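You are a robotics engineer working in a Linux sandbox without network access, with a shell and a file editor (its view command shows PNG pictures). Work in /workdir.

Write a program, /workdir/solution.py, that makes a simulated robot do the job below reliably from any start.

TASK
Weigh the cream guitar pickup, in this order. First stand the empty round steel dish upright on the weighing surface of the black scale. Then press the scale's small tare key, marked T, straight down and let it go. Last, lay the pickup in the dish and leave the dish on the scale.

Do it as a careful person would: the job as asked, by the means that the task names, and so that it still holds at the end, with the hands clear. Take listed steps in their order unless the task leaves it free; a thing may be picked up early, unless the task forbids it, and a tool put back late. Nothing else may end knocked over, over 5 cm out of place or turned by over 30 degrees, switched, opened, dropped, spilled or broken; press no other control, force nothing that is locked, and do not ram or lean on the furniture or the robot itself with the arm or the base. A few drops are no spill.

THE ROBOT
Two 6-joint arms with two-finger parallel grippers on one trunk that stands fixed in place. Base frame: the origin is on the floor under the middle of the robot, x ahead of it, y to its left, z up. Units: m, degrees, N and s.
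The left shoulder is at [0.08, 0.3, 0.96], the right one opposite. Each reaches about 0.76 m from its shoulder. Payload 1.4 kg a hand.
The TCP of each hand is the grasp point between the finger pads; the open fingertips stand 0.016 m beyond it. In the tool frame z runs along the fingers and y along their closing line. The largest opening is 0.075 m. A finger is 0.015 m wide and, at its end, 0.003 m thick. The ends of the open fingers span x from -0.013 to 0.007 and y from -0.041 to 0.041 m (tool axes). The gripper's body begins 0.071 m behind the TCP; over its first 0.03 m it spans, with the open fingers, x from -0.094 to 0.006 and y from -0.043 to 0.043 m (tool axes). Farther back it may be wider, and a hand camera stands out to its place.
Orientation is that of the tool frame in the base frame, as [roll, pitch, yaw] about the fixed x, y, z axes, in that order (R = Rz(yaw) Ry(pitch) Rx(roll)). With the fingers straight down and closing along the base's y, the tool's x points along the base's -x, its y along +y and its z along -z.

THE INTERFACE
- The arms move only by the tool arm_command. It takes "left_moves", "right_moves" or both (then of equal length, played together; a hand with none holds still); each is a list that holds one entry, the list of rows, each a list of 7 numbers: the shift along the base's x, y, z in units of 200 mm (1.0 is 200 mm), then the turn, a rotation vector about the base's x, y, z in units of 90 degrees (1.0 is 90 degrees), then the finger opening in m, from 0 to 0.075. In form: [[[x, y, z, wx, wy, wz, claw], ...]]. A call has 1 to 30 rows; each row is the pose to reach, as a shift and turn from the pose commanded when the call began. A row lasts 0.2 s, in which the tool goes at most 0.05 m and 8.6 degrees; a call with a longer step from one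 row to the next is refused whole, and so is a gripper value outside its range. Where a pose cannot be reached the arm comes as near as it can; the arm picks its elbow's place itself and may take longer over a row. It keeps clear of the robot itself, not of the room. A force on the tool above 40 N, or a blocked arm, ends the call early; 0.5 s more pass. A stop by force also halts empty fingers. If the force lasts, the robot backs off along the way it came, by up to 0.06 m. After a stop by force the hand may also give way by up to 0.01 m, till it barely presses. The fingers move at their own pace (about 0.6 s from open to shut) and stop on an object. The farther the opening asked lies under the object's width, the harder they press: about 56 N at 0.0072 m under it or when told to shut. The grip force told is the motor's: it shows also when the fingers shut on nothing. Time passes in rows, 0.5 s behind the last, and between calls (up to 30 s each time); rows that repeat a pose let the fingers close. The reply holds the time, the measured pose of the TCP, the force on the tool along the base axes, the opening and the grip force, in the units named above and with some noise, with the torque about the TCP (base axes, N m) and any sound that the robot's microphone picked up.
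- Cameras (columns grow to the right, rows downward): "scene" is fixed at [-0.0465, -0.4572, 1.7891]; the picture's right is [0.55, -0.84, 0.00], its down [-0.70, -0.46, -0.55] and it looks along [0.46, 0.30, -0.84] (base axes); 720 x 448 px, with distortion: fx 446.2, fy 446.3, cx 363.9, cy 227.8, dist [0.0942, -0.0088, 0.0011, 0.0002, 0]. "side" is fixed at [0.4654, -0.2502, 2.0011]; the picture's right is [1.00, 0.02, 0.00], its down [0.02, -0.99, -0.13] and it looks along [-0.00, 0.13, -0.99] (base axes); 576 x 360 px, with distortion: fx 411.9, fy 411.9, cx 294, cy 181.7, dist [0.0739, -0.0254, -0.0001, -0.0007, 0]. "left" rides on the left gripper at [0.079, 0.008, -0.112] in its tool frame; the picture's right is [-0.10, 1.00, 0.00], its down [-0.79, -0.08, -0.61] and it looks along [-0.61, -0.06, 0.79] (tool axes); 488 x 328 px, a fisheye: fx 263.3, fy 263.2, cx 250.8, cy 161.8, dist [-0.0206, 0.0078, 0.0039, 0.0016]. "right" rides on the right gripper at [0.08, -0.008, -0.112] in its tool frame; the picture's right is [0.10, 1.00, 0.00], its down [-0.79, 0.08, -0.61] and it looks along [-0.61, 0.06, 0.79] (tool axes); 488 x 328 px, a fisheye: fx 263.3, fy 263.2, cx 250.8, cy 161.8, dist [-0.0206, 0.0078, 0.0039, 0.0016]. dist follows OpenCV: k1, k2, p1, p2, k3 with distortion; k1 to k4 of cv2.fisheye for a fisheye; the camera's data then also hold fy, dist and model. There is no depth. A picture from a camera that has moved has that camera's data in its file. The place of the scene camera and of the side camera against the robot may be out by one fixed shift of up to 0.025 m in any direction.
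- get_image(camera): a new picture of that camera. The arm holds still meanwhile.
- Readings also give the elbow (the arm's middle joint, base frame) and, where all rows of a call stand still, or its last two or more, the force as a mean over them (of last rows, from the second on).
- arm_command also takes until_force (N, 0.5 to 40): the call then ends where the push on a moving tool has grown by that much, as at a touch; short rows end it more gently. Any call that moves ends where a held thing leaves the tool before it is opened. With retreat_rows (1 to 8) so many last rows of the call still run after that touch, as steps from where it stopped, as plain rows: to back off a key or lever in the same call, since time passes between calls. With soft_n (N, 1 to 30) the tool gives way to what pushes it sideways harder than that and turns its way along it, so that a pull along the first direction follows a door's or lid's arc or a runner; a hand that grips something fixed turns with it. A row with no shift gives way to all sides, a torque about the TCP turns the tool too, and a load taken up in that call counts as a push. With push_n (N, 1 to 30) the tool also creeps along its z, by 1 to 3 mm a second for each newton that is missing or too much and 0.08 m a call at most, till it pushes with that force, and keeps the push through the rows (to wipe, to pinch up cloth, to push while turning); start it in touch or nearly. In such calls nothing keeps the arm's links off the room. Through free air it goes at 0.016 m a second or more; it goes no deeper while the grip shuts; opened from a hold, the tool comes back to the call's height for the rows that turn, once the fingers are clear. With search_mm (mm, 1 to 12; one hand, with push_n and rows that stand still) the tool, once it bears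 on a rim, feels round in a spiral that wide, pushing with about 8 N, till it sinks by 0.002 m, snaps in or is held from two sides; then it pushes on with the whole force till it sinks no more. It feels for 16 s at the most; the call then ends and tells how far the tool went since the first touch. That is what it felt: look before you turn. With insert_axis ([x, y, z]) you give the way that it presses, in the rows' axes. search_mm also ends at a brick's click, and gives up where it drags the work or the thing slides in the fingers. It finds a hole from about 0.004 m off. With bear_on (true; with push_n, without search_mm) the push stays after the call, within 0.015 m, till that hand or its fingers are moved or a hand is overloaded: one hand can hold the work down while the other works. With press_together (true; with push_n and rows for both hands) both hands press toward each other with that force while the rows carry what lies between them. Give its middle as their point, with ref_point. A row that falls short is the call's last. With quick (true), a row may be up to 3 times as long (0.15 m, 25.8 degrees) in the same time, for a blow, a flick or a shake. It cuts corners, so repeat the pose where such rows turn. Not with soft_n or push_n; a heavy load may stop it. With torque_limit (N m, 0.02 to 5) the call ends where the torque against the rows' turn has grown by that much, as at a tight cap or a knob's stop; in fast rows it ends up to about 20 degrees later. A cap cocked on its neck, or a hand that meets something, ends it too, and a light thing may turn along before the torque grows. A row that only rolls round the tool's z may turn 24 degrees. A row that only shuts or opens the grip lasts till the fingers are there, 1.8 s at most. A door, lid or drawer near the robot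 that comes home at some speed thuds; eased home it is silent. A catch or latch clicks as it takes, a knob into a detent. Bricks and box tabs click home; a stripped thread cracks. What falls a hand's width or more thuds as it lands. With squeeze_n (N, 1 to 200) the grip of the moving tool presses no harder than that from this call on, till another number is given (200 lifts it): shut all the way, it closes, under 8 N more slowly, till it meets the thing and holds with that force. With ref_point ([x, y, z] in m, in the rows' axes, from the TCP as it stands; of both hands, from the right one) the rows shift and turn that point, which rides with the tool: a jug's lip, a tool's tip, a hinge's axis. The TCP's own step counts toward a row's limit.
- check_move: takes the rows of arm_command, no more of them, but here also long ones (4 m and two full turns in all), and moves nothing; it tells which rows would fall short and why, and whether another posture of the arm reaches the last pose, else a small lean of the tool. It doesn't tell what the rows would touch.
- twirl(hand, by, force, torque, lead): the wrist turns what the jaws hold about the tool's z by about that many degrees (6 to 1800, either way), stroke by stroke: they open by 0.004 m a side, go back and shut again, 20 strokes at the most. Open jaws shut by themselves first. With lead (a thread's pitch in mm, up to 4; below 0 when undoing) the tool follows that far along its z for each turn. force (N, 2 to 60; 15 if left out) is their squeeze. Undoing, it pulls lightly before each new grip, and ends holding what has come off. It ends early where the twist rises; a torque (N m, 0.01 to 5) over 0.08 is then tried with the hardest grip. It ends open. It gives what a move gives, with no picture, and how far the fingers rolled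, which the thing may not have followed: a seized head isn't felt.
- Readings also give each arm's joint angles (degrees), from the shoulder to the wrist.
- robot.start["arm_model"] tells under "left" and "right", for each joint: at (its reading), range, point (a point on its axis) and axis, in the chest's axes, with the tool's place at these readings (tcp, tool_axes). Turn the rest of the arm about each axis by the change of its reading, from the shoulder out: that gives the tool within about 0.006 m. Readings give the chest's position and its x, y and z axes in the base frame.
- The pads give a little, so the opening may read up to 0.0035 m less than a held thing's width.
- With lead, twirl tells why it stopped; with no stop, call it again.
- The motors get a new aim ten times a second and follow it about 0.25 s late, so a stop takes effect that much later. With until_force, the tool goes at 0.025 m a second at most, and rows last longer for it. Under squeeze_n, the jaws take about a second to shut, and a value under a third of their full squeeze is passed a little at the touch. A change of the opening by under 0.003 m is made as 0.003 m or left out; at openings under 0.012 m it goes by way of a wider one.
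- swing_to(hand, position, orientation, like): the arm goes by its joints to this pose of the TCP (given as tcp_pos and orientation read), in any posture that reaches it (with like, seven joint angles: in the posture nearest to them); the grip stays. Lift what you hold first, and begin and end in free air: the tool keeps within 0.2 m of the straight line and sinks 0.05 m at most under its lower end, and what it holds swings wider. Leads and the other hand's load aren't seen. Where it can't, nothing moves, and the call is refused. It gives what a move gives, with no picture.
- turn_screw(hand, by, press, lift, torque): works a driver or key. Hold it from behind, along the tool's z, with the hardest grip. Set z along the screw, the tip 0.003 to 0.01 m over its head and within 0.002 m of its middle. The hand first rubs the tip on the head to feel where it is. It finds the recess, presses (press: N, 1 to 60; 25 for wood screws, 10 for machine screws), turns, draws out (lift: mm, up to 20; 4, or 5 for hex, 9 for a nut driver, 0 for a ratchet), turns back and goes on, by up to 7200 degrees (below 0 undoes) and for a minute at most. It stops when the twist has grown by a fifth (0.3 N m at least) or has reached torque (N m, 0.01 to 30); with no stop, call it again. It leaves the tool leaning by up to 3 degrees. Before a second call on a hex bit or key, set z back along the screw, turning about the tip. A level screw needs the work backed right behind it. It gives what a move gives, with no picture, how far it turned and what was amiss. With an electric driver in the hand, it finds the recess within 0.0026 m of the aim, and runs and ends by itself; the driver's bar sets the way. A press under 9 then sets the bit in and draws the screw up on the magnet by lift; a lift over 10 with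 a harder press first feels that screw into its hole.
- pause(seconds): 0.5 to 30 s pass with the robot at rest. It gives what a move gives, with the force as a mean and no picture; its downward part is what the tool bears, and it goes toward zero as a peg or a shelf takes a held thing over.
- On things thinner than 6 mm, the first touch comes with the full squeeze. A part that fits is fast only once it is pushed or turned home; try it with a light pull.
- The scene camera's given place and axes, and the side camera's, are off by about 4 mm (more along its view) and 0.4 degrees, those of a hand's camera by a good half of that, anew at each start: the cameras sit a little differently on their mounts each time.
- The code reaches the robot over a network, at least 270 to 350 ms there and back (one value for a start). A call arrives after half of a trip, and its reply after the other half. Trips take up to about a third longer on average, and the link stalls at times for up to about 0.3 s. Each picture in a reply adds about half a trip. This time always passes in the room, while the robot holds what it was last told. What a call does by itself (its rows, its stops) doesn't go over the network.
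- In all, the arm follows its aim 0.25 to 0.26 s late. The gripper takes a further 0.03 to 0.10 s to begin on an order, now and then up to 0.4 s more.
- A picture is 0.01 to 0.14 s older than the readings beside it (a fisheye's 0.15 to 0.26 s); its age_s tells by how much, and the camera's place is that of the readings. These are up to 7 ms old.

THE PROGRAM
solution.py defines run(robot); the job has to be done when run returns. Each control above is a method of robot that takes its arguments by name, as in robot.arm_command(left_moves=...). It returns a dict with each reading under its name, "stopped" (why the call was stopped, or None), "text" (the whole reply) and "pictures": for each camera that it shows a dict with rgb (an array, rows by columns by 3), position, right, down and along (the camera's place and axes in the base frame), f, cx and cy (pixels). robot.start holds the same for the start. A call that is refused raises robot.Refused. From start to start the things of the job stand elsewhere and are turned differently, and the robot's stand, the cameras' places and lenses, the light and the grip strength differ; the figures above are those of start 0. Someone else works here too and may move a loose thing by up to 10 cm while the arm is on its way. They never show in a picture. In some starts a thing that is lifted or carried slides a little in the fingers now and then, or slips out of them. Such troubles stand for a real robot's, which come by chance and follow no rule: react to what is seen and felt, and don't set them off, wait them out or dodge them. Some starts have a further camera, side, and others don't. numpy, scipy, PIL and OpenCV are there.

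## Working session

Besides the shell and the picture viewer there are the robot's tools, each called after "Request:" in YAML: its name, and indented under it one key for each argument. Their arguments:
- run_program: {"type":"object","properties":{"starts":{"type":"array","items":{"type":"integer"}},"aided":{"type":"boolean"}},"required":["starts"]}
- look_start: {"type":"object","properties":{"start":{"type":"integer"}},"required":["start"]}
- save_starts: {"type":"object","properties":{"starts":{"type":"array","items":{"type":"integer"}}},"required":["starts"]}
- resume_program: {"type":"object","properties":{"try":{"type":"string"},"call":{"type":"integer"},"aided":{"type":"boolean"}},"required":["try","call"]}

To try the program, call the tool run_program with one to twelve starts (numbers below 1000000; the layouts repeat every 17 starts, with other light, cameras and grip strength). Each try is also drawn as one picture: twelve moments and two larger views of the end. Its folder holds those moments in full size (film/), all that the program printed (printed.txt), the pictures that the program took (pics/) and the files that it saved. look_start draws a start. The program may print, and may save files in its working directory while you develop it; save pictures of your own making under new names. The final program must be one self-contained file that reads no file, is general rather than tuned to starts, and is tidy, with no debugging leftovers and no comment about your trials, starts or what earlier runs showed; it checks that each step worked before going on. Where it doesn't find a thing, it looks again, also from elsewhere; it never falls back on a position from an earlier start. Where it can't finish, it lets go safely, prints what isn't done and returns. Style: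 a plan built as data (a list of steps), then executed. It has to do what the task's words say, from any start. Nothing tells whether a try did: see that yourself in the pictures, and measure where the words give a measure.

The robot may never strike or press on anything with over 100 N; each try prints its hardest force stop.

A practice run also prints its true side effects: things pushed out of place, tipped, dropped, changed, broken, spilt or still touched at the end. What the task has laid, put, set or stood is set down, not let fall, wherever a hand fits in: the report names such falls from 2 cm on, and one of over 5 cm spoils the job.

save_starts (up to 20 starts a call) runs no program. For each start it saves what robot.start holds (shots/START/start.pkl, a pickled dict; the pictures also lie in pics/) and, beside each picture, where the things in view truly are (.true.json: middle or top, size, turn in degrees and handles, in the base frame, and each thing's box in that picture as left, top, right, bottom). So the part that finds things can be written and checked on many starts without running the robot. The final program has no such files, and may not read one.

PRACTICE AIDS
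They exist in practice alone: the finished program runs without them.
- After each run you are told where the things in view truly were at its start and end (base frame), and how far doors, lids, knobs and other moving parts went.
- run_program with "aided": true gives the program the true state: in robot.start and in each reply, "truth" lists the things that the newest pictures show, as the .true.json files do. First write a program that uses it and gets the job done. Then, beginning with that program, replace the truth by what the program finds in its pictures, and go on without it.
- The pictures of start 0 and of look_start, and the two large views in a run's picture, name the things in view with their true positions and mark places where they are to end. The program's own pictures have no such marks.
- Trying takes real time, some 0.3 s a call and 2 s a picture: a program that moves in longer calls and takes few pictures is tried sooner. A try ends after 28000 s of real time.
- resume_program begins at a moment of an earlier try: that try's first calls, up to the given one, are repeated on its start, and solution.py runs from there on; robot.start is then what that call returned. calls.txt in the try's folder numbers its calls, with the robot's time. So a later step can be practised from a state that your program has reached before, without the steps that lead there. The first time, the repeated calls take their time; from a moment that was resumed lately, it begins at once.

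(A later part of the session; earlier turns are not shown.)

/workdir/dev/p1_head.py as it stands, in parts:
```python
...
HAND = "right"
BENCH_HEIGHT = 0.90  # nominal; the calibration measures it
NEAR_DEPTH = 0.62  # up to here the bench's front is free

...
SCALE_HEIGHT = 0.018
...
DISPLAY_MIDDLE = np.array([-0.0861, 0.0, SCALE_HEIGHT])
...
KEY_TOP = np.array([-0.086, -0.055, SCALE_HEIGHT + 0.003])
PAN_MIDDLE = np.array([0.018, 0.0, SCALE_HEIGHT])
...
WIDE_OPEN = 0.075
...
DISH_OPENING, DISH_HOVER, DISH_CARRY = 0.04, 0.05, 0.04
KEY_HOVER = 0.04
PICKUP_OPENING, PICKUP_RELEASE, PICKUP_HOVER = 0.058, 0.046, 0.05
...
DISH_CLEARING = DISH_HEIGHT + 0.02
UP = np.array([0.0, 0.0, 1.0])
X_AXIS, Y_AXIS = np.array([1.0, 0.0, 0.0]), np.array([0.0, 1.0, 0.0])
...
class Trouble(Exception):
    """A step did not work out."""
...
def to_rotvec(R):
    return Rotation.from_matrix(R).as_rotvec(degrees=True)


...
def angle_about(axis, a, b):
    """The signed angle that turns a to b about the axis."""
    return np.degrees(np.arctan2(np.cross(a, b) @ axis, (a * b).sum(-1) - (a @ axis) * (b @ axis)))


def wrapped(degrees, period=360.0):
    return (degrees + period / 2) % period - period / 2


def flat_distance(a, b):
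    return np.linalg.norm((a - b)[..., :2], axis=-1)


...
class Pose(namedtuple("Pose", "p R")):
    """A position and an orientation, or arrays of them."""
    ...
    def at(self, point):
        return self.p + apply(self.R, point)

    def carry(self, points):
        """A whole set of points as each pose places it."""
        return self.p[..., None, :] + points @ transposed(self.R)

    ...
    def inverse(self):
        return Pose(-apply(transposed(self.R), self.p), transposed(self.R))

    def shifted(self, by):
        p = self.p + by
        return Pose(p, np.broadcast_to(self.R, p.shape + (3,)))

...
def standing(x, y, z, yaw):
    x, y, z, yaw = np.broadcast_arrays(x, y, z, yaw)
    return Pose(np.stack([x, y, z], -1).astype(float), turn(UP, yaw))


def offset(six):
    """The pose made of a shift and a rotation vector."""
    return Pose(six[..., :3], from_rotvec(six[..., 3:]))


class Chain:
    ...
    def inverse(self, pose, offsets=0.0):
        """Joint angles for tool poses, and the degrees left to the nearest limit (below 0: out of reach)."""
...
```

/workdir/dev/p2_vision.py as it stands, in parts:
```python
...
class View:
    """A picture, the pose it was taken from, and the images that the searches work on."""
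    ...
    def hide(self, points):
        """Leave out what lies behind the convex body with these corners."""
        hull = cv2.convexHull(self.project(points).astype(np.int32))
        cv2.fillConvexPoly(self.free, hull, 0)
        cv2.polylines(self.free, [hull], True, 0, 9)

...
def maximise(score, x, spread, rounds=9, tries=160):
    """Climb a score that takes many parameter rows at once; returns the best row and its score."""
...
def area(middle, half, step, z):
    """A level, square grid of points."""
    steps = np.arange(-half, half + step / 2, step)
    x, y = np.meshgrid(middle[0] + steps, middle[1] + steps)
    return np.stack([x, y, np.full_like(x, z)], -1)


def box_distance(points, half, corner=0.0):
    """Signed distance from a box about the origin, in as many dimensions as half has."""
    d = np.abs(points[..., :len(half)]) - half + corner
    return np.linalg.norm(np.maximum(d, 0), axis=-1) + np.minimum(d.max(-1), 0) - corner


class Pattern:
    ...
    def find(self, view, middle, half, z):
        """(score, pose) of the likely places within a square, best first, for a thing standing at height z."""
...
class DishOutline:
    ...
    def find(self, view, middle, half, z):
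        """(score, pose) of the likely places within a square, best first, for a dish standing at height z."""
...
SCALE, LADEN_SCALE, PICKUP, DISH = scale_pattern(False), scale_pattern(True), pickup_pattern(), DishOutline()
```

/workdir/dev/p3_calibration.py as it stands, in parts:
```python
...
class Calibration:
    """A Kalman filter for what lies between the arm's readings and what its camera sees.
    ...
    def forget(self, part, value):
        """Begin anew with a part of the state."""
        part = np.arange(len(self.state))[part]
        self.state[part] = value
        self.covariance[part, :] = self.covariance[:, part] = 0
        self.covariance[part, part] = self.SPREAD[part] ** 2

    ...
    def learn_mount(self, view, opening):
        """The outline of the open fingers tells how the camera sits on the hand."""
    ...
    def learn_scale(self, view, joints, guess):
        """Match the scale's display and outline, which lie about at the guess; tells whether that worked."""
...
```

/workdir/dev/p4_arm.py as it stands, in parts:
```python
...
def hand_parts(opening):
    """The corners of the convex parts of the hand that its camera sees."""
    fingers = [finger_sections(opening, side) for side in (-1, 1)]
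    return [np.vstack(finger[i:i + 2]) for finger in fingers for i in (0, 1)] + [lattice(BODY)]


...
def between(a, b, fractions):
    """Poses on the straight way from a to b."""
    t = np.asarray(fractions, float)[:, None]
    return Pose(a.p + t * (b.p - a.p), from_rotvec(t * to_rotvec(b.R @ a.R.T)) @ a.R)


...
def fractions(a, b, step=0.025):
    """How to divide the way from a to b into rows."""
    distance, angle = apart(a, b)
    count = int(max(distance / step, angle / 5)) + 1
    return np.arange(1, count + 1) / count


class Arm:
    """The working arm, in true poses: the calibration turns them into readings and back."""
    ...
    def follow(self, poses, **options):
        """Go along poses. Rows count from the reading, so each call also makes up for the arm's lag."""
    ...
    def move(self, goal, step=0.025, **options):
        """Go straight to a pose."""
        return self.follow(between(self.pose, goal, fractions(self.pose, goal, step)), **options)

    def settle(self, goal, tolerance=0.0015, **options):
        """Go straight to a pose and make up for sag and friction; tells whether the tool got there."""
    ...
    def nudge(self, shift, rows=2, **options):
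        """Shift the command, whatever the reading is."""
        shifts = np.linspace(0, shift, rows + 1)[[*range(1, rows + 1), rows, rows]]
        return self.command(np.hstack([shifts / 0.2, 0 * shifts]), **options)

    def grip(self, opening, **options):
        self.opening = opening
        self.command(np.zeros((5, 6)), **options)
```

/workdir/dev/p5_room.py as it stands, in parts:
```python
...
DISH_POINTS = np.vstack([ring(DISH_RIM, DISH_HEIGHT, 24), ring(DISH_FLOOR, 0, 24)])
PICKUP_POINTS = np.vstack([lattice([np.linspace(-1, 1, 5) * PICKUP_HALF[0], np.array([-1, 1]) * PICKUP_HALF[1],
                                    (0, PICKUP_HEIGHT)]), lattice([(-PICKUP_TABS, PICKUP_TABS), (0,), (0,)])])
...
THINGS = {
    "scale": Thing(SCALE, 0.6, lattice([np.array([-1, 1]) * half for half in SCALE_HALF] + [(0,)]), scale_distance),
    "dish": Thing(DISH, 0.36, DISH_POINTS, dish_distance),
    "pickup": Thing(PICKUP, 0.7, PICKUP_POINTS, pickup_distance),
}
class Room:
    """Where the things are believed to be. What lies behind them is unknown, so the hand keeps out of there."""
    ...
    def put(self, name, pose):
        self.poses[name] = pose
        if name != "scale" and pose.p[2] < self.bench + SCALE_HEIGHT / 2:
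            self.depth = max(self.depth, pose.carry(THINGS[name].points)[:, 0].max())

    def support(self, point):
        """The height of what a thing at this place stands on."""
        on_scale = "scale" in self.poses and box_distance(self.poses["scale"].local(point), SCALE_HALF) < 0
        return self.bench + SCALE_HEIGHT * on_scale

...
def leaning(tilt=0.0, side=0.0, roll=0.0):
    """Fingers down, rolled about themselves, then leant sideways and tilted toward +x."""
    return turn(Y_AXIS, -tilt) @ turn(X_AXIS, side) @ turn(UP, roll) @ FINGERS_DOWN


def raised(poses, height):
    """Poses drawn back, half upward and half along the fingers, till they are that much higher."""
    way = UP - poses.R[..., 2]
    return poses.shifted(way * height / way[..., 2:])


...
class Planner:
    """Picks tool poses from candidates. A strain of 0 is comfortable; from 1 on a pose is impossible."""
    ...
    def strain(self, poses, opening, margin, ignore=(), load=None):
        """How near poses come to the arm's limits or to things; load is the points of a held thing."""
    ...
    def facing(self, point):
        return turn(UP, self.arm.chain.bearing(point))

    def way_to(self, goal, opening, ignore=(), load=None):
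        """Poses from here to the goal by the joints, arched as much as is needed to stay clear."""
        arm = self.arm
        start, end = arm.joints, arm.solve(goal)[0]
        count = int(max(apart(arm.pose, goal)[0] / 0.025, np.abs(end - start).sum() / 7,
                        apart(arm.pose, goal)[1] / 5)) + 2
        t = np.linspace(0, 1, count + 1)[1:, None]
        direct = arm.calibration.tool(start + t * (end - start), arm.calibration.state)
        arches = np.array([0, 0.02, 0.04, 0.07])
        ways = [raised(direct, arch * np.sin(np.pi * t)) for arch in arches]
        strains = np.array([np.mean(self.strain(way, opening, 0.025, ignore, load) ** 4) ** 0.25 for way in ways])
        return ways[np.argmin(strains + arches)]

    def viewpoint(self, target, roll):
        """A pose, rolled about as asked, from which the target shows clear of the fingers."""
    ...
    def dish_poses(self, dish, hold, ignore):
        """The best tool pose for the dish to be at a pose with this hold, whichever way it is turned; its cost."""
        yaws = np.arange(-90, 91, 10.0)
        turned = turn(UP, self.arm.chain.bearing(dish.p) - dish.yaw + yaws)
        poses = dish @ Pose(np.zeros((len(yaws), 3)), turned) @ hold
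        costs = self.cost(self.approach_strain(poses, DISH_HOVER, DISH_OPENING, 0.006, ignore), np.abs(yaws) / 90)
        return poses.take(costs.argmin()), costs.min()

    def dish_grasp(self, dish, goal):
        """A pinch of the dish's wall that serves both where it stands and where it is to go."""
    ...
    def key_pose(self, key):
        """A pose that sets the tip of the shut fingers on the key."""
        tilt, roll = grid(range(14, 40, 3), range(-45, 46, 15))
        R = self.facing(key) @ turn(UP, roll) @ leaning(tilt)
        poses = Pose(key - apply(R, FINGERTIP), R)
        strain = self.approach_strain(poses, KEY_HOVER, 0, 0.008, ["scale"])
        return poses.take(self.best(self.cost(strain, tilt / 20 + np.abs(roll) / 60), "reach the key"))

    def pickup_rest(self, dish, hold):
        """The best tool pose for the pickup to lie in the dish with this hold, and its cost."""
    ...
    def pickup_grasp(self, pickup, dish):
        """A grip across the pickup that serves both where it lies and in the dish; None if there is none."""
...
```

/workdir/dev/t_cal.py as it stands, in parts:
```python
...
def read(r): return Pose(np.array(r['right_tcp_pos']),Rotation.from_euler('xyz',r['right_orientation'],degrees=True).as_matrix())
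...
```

```bash
cd /workdir/dev; cat > p6_eyes.py <<'E'


# ---------------------------------------------------------------- finding things

class Eyes:
    """Finds things with the cameras and keeps the room's record of them."""

    def __init__(self, robot, arm, room, planner):
        self.robot, self.arm, self.room, self.planner = robot, arm, room, planner
        self.fixed_views = {name: View(picture) for name, picture in robot.start["pictures"].items()
                            if name in FIXED_CAMERAS}
        arm.calibration.learn_mount(View(robot.start["pictures"][HAND]), arm.gap)

    def picture(self, camera):
        return self.robot.get_image(camera=camera)["pictures"][camera]

    def look(self, dish=None):
        """A view from the hand. If it shows the scale, past the dish, it improves the calibration."""
        arm = self.arm
        arm.calibration.forget(Calibration.SLACK, 0)
        view = View(self.picture(HAND), arm.camera)
        for part in hand_parts(arm.gap):
            view.hide(arm.pose.carry(part))
        self.scale_seen = "scale" in self.room.poses and self.sight_scale(
            view, self.room.poses["scale"].at(DISPLAY_MIDDLE), 0.03, dish or self.room.poses.get("dish"))
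        return view

    def sight_scale(self, view, middle, half, dish):
        """Measure the scale if its display lies within a square of the view; tells whether it does."""
        calibration, past = self.arm.calibration, copy.deepcopy(view)
        if dish is not None:
            past.hide(dish.carry(DISH_POINTS))
        hits = sorted((hit for pattern in (SCALE, LADEN_SCALE) for hit in pattern.find(past, middle, half, self.room.bench)),
                      key=lambda hit: -hit[0])
        if not any(score > THINGS["scale"].least_score and calibration.learn_scale(past, self.arm.joints, pose)
                   for score, pose in hits[:2]):
            return False
        scale = calibration.scale(calibration.state)
        self.room.bench, view.pose = scale.p[2], self.arm.camera
        self.room.put("scale", scale)
        return True

    def spot(self, name, view, near, half):
        """The pose of a thing if the view shows it within a square round a point, else None."""
        thing, room = THINGS[name], self.room
        if name == "scale":
            found = self.scale_seen or self.sight_scale(view, near, half + 0.05, room.poses.get("dish"))
            return room.poses["scale"] if found else None
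        levels = {room.support(point) for point in area(near, half, half / 2, 0).reshape(-1, 3)}
        hits = [hit for z in levels for hit in thing.finder.find(view, near, half, z)
                if room.support(hit[1].p) == z]
        score, pose = max(hits, key=lambda hit: hit[0], default=(0, None))
        if score < thing.least_score:
            return None
        room.put(name, pose)
        return pose

    def suggestions(self, name):
        """Places that the fixed cameras suggest; those that they agree on come first."""
        thing = THINGS[name]
        hits = [(score / thing.least_score, pose.p) for view in self.fixed_views.values()
                for score, pose in thing.finder.find(view, BENCH_MIDDLE, BENCH_HALF[1], self.room.bench)
                if box_distance(pose.p - BENCH_MIDDLE, BENCH_HALF) < 0]
        rated = [(sum(other ** 4 for other, at in hits if flat_distance(at, place) < 0.06), place)
                 for _, place in hits]
        places = []
        for _, place in sorted(rated, key=lambda pair: -pair[0]):
            if all(flat_distance(place, earlier) > 0.06 for earlier in places):
                places.append(place)
        return places[:3]

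    def places(self, name):
        """Where to look for a thing: where it was, where the fixed cameras suggest, then all over the bench."""
        if name in self.room.poses:
            yield self.room.poses.pop(name).p
        else:
            yield from self.suggestions(name)[:1]
        self.planner.withdraw()
        self.fixed_views = {camera: View(self.picture(camera)) for camera in self.fixed_views}
        yield from self.suggestions(name)
        for y in np.linspace(-0.75, 0.75, 5) * BENCH_HALF[1]:
            yield BENCH_MIDDLE + y * Y_AXIS

    def look_at(self, place, roll=0):
        self.planner.travel(self.planner.viewpoint(np.append(place[:2], self.room.support(place)), roll))
        return self.look()

    def locate(self, name):
        """Find a thing and measure it from a good viewpoint."""
        for place in self.places(name):
            for _ in range(3):
                pose = self.spot(name, self.look_at(place), place, 0.13)
                if pose is None:
                    break
                if flat_distance(pose.p, place) < 0.05:
                    return pose
                place = pose.p
        raise Trouble(f"the {name} is nowhere to be seen")

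    def dish_near(self, view, pose):
        """The dish's score and pose, not taken to be level, near an expected pose."""
        def poses(rows):
            return pose @ offset(np.hstack([rows, 0 * rows[..., :1]]))

        row, score = maximise(lambda rows: DISH.score(view, poses(rows), 72), np.zeros(5),
                              [0.004, 0.004, 0.004, 3, 3], rounds=14, tries=200)
        return score, poses(row)
E
python3 - <<'E'
s=open('/workdir/dev/p1_head.py').read()
s=s.replace('''BENCH_HEIGHT = 0.90  # nominal; the calibration measures it
''','''FIXED_CAMERAS = ("scene", "side")
BENCH_HEIGHT = 0.90  # nominal; the calibration measures it
BENCH_MIDDLE, BENCH_HALF = np.array([0.60, -0.22, BENCH_HEIGHT]), np.array([0.22, 0.42])  # where to search
WAITING_PLACE = np.array([0.40, -0.35, 1.03])  # of the hand, in front of the bench
''')
open('/workdir/dev/p1_head.py','w').write(s)
s=open('/workdir/dev/p5_room.py').read()
s=s.replace('''    def way_to(self, goal, opening, ignore=(), load=None):
        """Poses from here to the goal by the joints, arched as much as is needed to stay clear."""
        arm = self.arm
''','''    def travel(self, goal, ignore=(), load=None):
        """Go to a pose by the joints, arched as much as is needed to stay clear."""
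        arm = self.arm
''')
s=s.replace('''        strains = np.array([np.mean(self.strain(way, opening, 0.025, ignore, load) ** 4) ** 0.25 for way in ways])
        return ways[np.argmin(strains + arches)]
''','''        strains = [np.mean(self.strain(way, arm.opening, 0.025, ignore, load) ** 4) ** 0.25 for way in ways]
        if not arm.follow(ways[np.argmin(strains + arches)]):
            raise Trouble(f"the arm was stopped on its way: {arm.reading['stopped']}")

    def withdraw(self):
        """Take the hand away from the bench."""
        self.travel(Pose(WAITING_PLACE, self.facing(WAITING_PLACE) @ leaning(15)))
''')
open('/workdir/dev/p5_room.py','w').write(s)
E
cat > p7_steps.py <<'E'


# ---------------------------------------------------------------- the job

class Job:
    def __init__(self, robot):
        self.arm, self.room = Arm(robot), Room()
        self.planner = Planner(self.arm, self.room)
        self.eyes = Eyes(robot, self.arm, self.room, self.planner)

    def get_ready(self):
        arm = self.arm
        arm.move(arm.pose.shifted(UP * (BENCH_HEIGHT + 0.095 - arm.pose.p[2])))
        self.planner.withdraw()
        scale = self.eyes.locate("scale")
        for roll in (-70, 70):
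            self.eyes.look_at(scale.at(DISPLAY_MIDDLE / 2), roll)
        self.eyes.locate("pickup")

    def probe(self, steps, step=0.002):
        for i in range(steps):
            self.arm.nudge(-UP * step, 1)

    def move_dish(self):
        arm, room, planner, eyes = self.arm, self.room, self.planner, self.eyes
        dish = eyes.locate("dish")
        goal = room.poses["scale"] @ standing(*PAN_MIDDLE, 0)
        grasp = planner.dish_grasp(dish, goal)
        planner.travel(raised(grasp, DISH_HOVER))
        arm.grip(DISH_OPENING)
        arm.settle(raised(grasp, DISH_HOVER))
        view = eyes.look()
        seen = eyes.spot("dish", view, dish.p, 0.03)
        eyes.dish_near(view, seen)
        grasp = grasp.shifted(seen.p - dish.p)
        dish = standing(*seen.p, Pose(0, np.eye(3)).yaw + angle_about(UP, X_AXIS, seen.p - grasp.p))
        arm.settle(raised(grasp, 0.02))
        arm.settle(grasp)
        arm.grip(0.0)
        hold = dish.inverse() @ arm.pose
        arm.settle(raised(arm.pose, DISH_CARRY), 0.003)
        expected = arm.pose @ hold.inverse()
        score, dish = eyes.dish_near(eyes.look(expected), expected)
        hold = dish.inverse() @ arm.pose
        rest, _ = planner.dish_poses(goal, hold, ["dish"])
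        above = (rest @ hold.inverse()).shifted(UP * (DISH_CARRY - SCALE_HEIGHT))
        arm.follow(between(dish, above, fractions(dish, above, 0.02)) @ hold)
        arm.settle(above @ hold, 0.003)
        expected = arm.pose @ hold.inverse()
        score, dish = eyes.dish_near(eyes.look(expected), expected)
        hold = dish.inverse() @ arm.pose
        goal = room.poses["scale"] @ standing(*PAN_MIDDLE, 0)
        rest, _ = planner.dish_poses(goal, hold, ["dish"])
        arm.settle(rest.shifted(UP * 0.015))
        arm.settle(rest.shifted(UP * 0.007))
        self.probe(10)
        arm.nudge(UP * 0.008)
        arm.grip(DISH_OPENING * 0.7)
        room.put("dish", goal)
        arm.move(raised(arm.pose, DISH_HOVER), 0.012)
        arm.opening = WIDE_OPEN
        eyes.locate("dish")

    def press_key(self):
        arm, room, planner, eyes = self.arm, self.room, self.planner, self.eyes
        press = planner.key_pose(room.poses["scale"].at(KEY_TOP))
        arm.opening = 0.0
        planner.travel(press.shifted(UP * KEY_HOVER))
        arm.settle(press.shifted(UP * KEY_HOVER))
        eyes.look()
        press = planner.key_pose(room.poses["scale"].at(KEY_TOP))
        arm.settle(press.shifted(UP * 0.02))
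        eyes.look()
        press = planner.key_pose(room.poses["scale"].at(KEY_TOP))
        arm.settle(press.shifted(UP * 0.007))
        self.probe(6)
        eyes.look()
        self.probe(5)
        eyes.look()
        arm.move(press.shifted(UP * KEY_HOVER))
        eyes.look()
        arm.opening = WIDE_OPEN

    def move_pickup(self):
        arm, room, planner, eyes = self.arm, self.room, self.planner, self.eyes
        pickup = eyes.locate("pickup")
        grasp, cost = planner.pickup_grasp(pickup, room.poses["dish"])
        if cost > 4:
            return
        arm.opening = PICKUP_OPENING
        planner.travel(raised(grasp, PICKUP_HOVER))
        arm.settle(raised(grasp, PICKUP_HOVER))
        seen = eyes.spot("pickup", eyes.look(), pickup.p, 0.03)
        arm.settle(raised(grasp, 0.02))
        arm.settle(grasp)
        arm.grip(0.0)
        eyes.look()
        if (pickup.inverse() @ arm.pose).R[0, 2] < 0:
            pickup = pickup @ standing(0, 0, 0, 180)
        hold = pickup.inverse() @ arm.pose
        arm.settle(raised(arm.pose, PICKUP_HOVER), 0.003)
        eyes.look()
        rest, _ = planner.pickup_rest(room.poses["dish"], hold)
        planner.travel(raised(rest, DISH_CLEARING), ["pickup"], hold.inverse().carry(PICKUP_POINTS))
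        arm.settle(raised(rest, DISH_CLEARING), 0.003)
        eyes.look()
        arm.settle(raised(rest, 0.025))
        arm.settle(raised(rest, 0.007))
        self.probe(10)
        arm.nudge(UP * 0.008)
        arm.grip(PICKUP_RELEASE)
        arm.move(raised(arm.pose, DISH_CLEARING), 0.012)
        arm.opening = WIDE_OPEN
        room.put("pickup", rest @ hold.inverse())
        eyes.locate("pickup")
        planner.withdraw()


def run(robot):
    job = Job(robot)
    job.get_ready()
    job.move_dish()
    job.press_key()
    job.move_pickup()
E
cat > debug.py <<'E'


# ======== development logging (not part of the final program)
import functools, pickle as _pickle, traceback as _tb, time as _time
_LOG, _REC = open("dbg.txt", "w"), []
np.set_printoptions(linewidth=220, suppress=True, precision=1)
_TRUTH = {}
def _say(*a):
    print(*a, file=_LOG, flush=True)
def _mm(v):
    return np.round(np.asarray(v) * 1e3, 1)
class _Robot:
    def __init__(self, robot):
        self._r, self.start, self.Refused, self.n = robot, robot.start, robot.Refused, 0
        self._truth(robot.start)
    def _truth(self, reply):
        for o in reply.get("truth") or []:
            _TRUTH[o["name"]] = o
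    def __getattr__(self, name):
        def call(**kw):
            self.n += 1
            reply = getattr(self._r, name)(**kw)
            self._truth(reply)
            return reply
        return call
def _wrap(cls, name, after):
    f = getattr(cls, name, None)
    if f is None: return
    @functools.wraps(f)
    def g(self, *a, **k):
        out = f(self, *a, **k)
        after(self, out, *a, **k)
        return out
    setattr(cls, name, g)
def _cmd(arm, out, rows, **k):
    r = arm.reading
    extra = [l for l in r["text"].split("\n") if not l.startswith(("left_", "right_", "chest", "time", "truth")) and l.strip()]
    _say(f"  #{arm.robot.n} t{r['time']:.0f} n{len(rows)} d{_mm(rows[-1][:3] * .2)} p{_mm(arm.pose.p)} F{np.array(r['right_ft_force'])} gap {r['right_finger_gap']*1e3:.1f}/{r['right_grasp_force']:.0f}", k or "", r["stopped"] or "", " ".join(extra)[:200])
def _settle(arm, out, goal, *a, **k):
    _say(f" settle {out} err {_mm(arm.pose.p - goal.p)} {to_rotvec(arm.pose.R @ goal.R.T)} q {arm.joints}")
_NAMES = {"dish": "steel parts dish", "pickup": "cream humbucker pickup", "scale": "bench scale"}
def _err(name, pose, room):
    t, pan = _TRUTH.get(_NAMES[name]), _TRUTH.get("bench scale pan")
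    if t is None or pan is None or "scale" not in room.poses: return ""
    shift = room.poses["scale"].at(PAN_MIDDLE) - np.array(pan["top"])
    mid = pose.at(UP * {"dish": .021, "pickup": .009, "scale": .009}[name])
    return f"ERR {_mm(mid - shift - t['centre'])} yaw {wrapped(pose.yaw - t.get('yaw', 0), 180):.1f} true tilt {t.get('tilt')}"
def _look(eyes, view, *a, **k):
    c = eyes.arm.calibration
    _say(f"LOOK #{eyes.robot.n} scale_seen {eyes.scale_seen} q {c.state[:6]} scale {_mm(c.state[12:15])} {c.state[15]:.1f} slack {_mm(c.state[16:19])}")
    _REC.append(dict(n=eyes.robot.n, picture=eyes._last, joints=eyes.arm.joints, state=c.state.copy(), camera=tuple(view.pose), tool=tuple(eyes.arm.pose), gap=eyes.arm.gap, truth=copy.deepcopy(_TRUTH), things={k: tuple(v) for k, v in eyes.room.poses.items()}))
def _picture(eyes, out, camera):
    eyes._last = out
def _spot(eyes, pose, name, view, *a, **k):
    if pose is None: return _say(f"SPOT {name} None")
    _say(f"SPOT {name} {_mm(pose.p)} {pose.yaw:.1f} score {float(THINGS[name].finder.score(view, pose)):.2f}", _err(name, pose, eyes.room))
def _near(eyes, out, view, pose):
    _say(f"NEAR score {out[0]:.2f} {_mm(out[1].p)} tilt {out[1].tilt:.1f} vs expected {_mm(out[1].p - pose.p)} {to_rotvec(out[1].R @ pose.R.T)}", _err("dish", out[1], eyes.room))
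_wrap(Arm, "command", _cmd); _wrap(Arm, "settle", _settle)
_wrap(Eyes, "picture", _picture); _wrap(Eyes, "look", _look); _wrap(Eyes, "spot", _spot); _wrap(Eyes, "dish_near", _near)
_wrap(Planner, "pickup_grasp", lambda p, out, *a, **k: _say(f"GRASP cost {out[1]:.1f}"))
def _enter(name):
    f = getattr(Job, name)
    @functools.wraps(f)
    def g(self, *a, **k):
        _say(f"== {name}")
        try:
            out = f(self, *a, **k)
        except Trouble as e:
            _say(f"== {name} TROUBLE {e}"); raise
        if isinstance(out, (bool, np.bool_)): _say(f"== {name} -> {out}")
        return out
    setattr(Job, name, g)
for _n in [n for n in vars(Job) if not n.startswith("_") and callable(vars(Job)[n])]:
    _enter(_n)
_run = run
def run(robot):
    try:
        _run(_Robot(robot))
    except Exception:
        _say(_tb.format_exc()); print("CRASH", _tb.format_exc()[-300:])
    finally:
        _pickle.dump(_REC, open("looks.pkl", "wb"))
E
cat > build.sh <<'E'
#!/bin/bash
cd /workdir/dev
cat p1_head.py p2_vision.py p3_calibration.py p4_arm.py p5_room.py p6_eyes.py p7_steps.py > /workdir/solution.py
[ "$1" = final ] || cat debug.py >> /workdir/solution.py
python3 -m py_compile /workdir/solution.py && wc -l /workdir/solution.py
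E
chmod +x build.sh; ./build.sh
```

```text
1209 /workdir/solution.py
```

Request:
run_program:
  starts: [7]
  aided: true

```text
start 7: the program ran to its end; ended at 257 s after 143 calls; force stops 0; side effects: none; picture: runs/006_start7/film.png
truly, at the start (base frame, m): steel parts dish middle [0.524, -0.393, 0.921], turned -161.0 degrees; bench scale pan top [0.608, -0.061, 0.918], turned -90.0 degrees; bench scale tare button middle [0.504, -0.116, 0.919], slid to -0.0 (shut 0.0, open 0.002); cream humbucker pickup middle [0.571, -0.197, 0.909], turned -154.0 degrees; parts dish top [0.524, -0.393, 0.914], turned -161.0 degrees; bench scale middle [0.59, -0.061, 0.909], turned -90.0 degrees
truly, at the end (base frame, m): steel parts dish middle [0.593, -0.058, 0.939], turned -108.0 degrees; bench scale pan top [0.608, -0.061, 0.918], turned -90.0 degrees; bench scale tare button middle [0.504, -0.116, 0.919], slid to -0.0 (shut 0.0, open 0.002); cream humbucker pickup middle [0.604, -0.066, 0.941], turned -169.0 degrees; parts dish top [0.593, -0.058, 0.932], turned -108.0 degrees; bench scale middle [0.59, -0.061, 0.909], turned -90.0 degrees; black control knob middle [0.794, -0.265, 0.993], turned -180.0 degrees; neck screw middle [0.778, -0.268, 0.915], turned -171.0 degrees; water bottle middle [0.81, 0.009, 1.006], turned -180.0 degrees; potentiometer middle [0.794, -0.265, 1.073], turned 180.0 degrees; third left parts cabinet drawer middle [0.813, -0.264, 1.002], slid to 0.0 (shut 0.0, open 0.125); second left parts cabinet drawer middle [0.813, -0.264, 1.075], slid to 0.0 (shut 0.0, open 0.125); bottom left parts cabinet drawer middle [0.813, -0.264, 0.929], slid to 0.0 (shut 0.0, open 0.125); lid middle [0.81, 0.009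, 1.11], turned 180.0 degrees; black control knob middle [0.829, -0.265, 0.993], turned -180.0 degrees; potentiometer middle [0.834, -0.265, 1.073], turned 180.0 degrees
truly, parts that move: bench scale tare button slides from 0 (shut) to 2 (open) mm: -0 at the start, -0 to 2 on the way, -0 at the end; third second parts cabinet drawer slides from 0 (shut) to 125 (open) mm: 0 at the start, 0 to 0 on the way, 0 at the end; second second parts cabinet drawer slides from 0 (shut) to 125 (open) mm: 0 at the start, 0 to 0 on the way, 0 at the end; third left parts cabinet drawer slides from 0 (shut) to 125 (open) mm: 0 at the start, 0 to 0 on the way, 0 at the end; second left parts cabinet drawer slides from 0 (shut) to 125 (open) mm: 0 at the start, 0 to 0 on the way, 0 at the end; bottom second parts cabinet drawer slides from 0 (shut) to 125 (open) mm: 0 at the start, 0 to 0 on the way, 0 at the end; bottom left parts cabinet drawer slides from 0 (shut) to 125 (open) mm: 0 at the start, 0 to 0 on the way, 0 at the end; top left parts cabinet drawer slides from 0 (shut) to 125 (open) mm: 0 at the start, 0 to 0 on the way, 0 at the end
CRASH f.strain(poses, WIDE_OPEN, 0.03), dislike), "look there"))
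                      ~~~~~~~~~^^^^^^^^^^^^^^^^^^^^^^^^^^^^^^^^^^^^^^^^^^^^^^^^^^^^^^^^^^^^^^^^^^^^^^^
  File "solution.py", line 806, in best
    raise Trouble(f"there is no way to {what}")
<run_path>.Trouble: there is no way to look there
```

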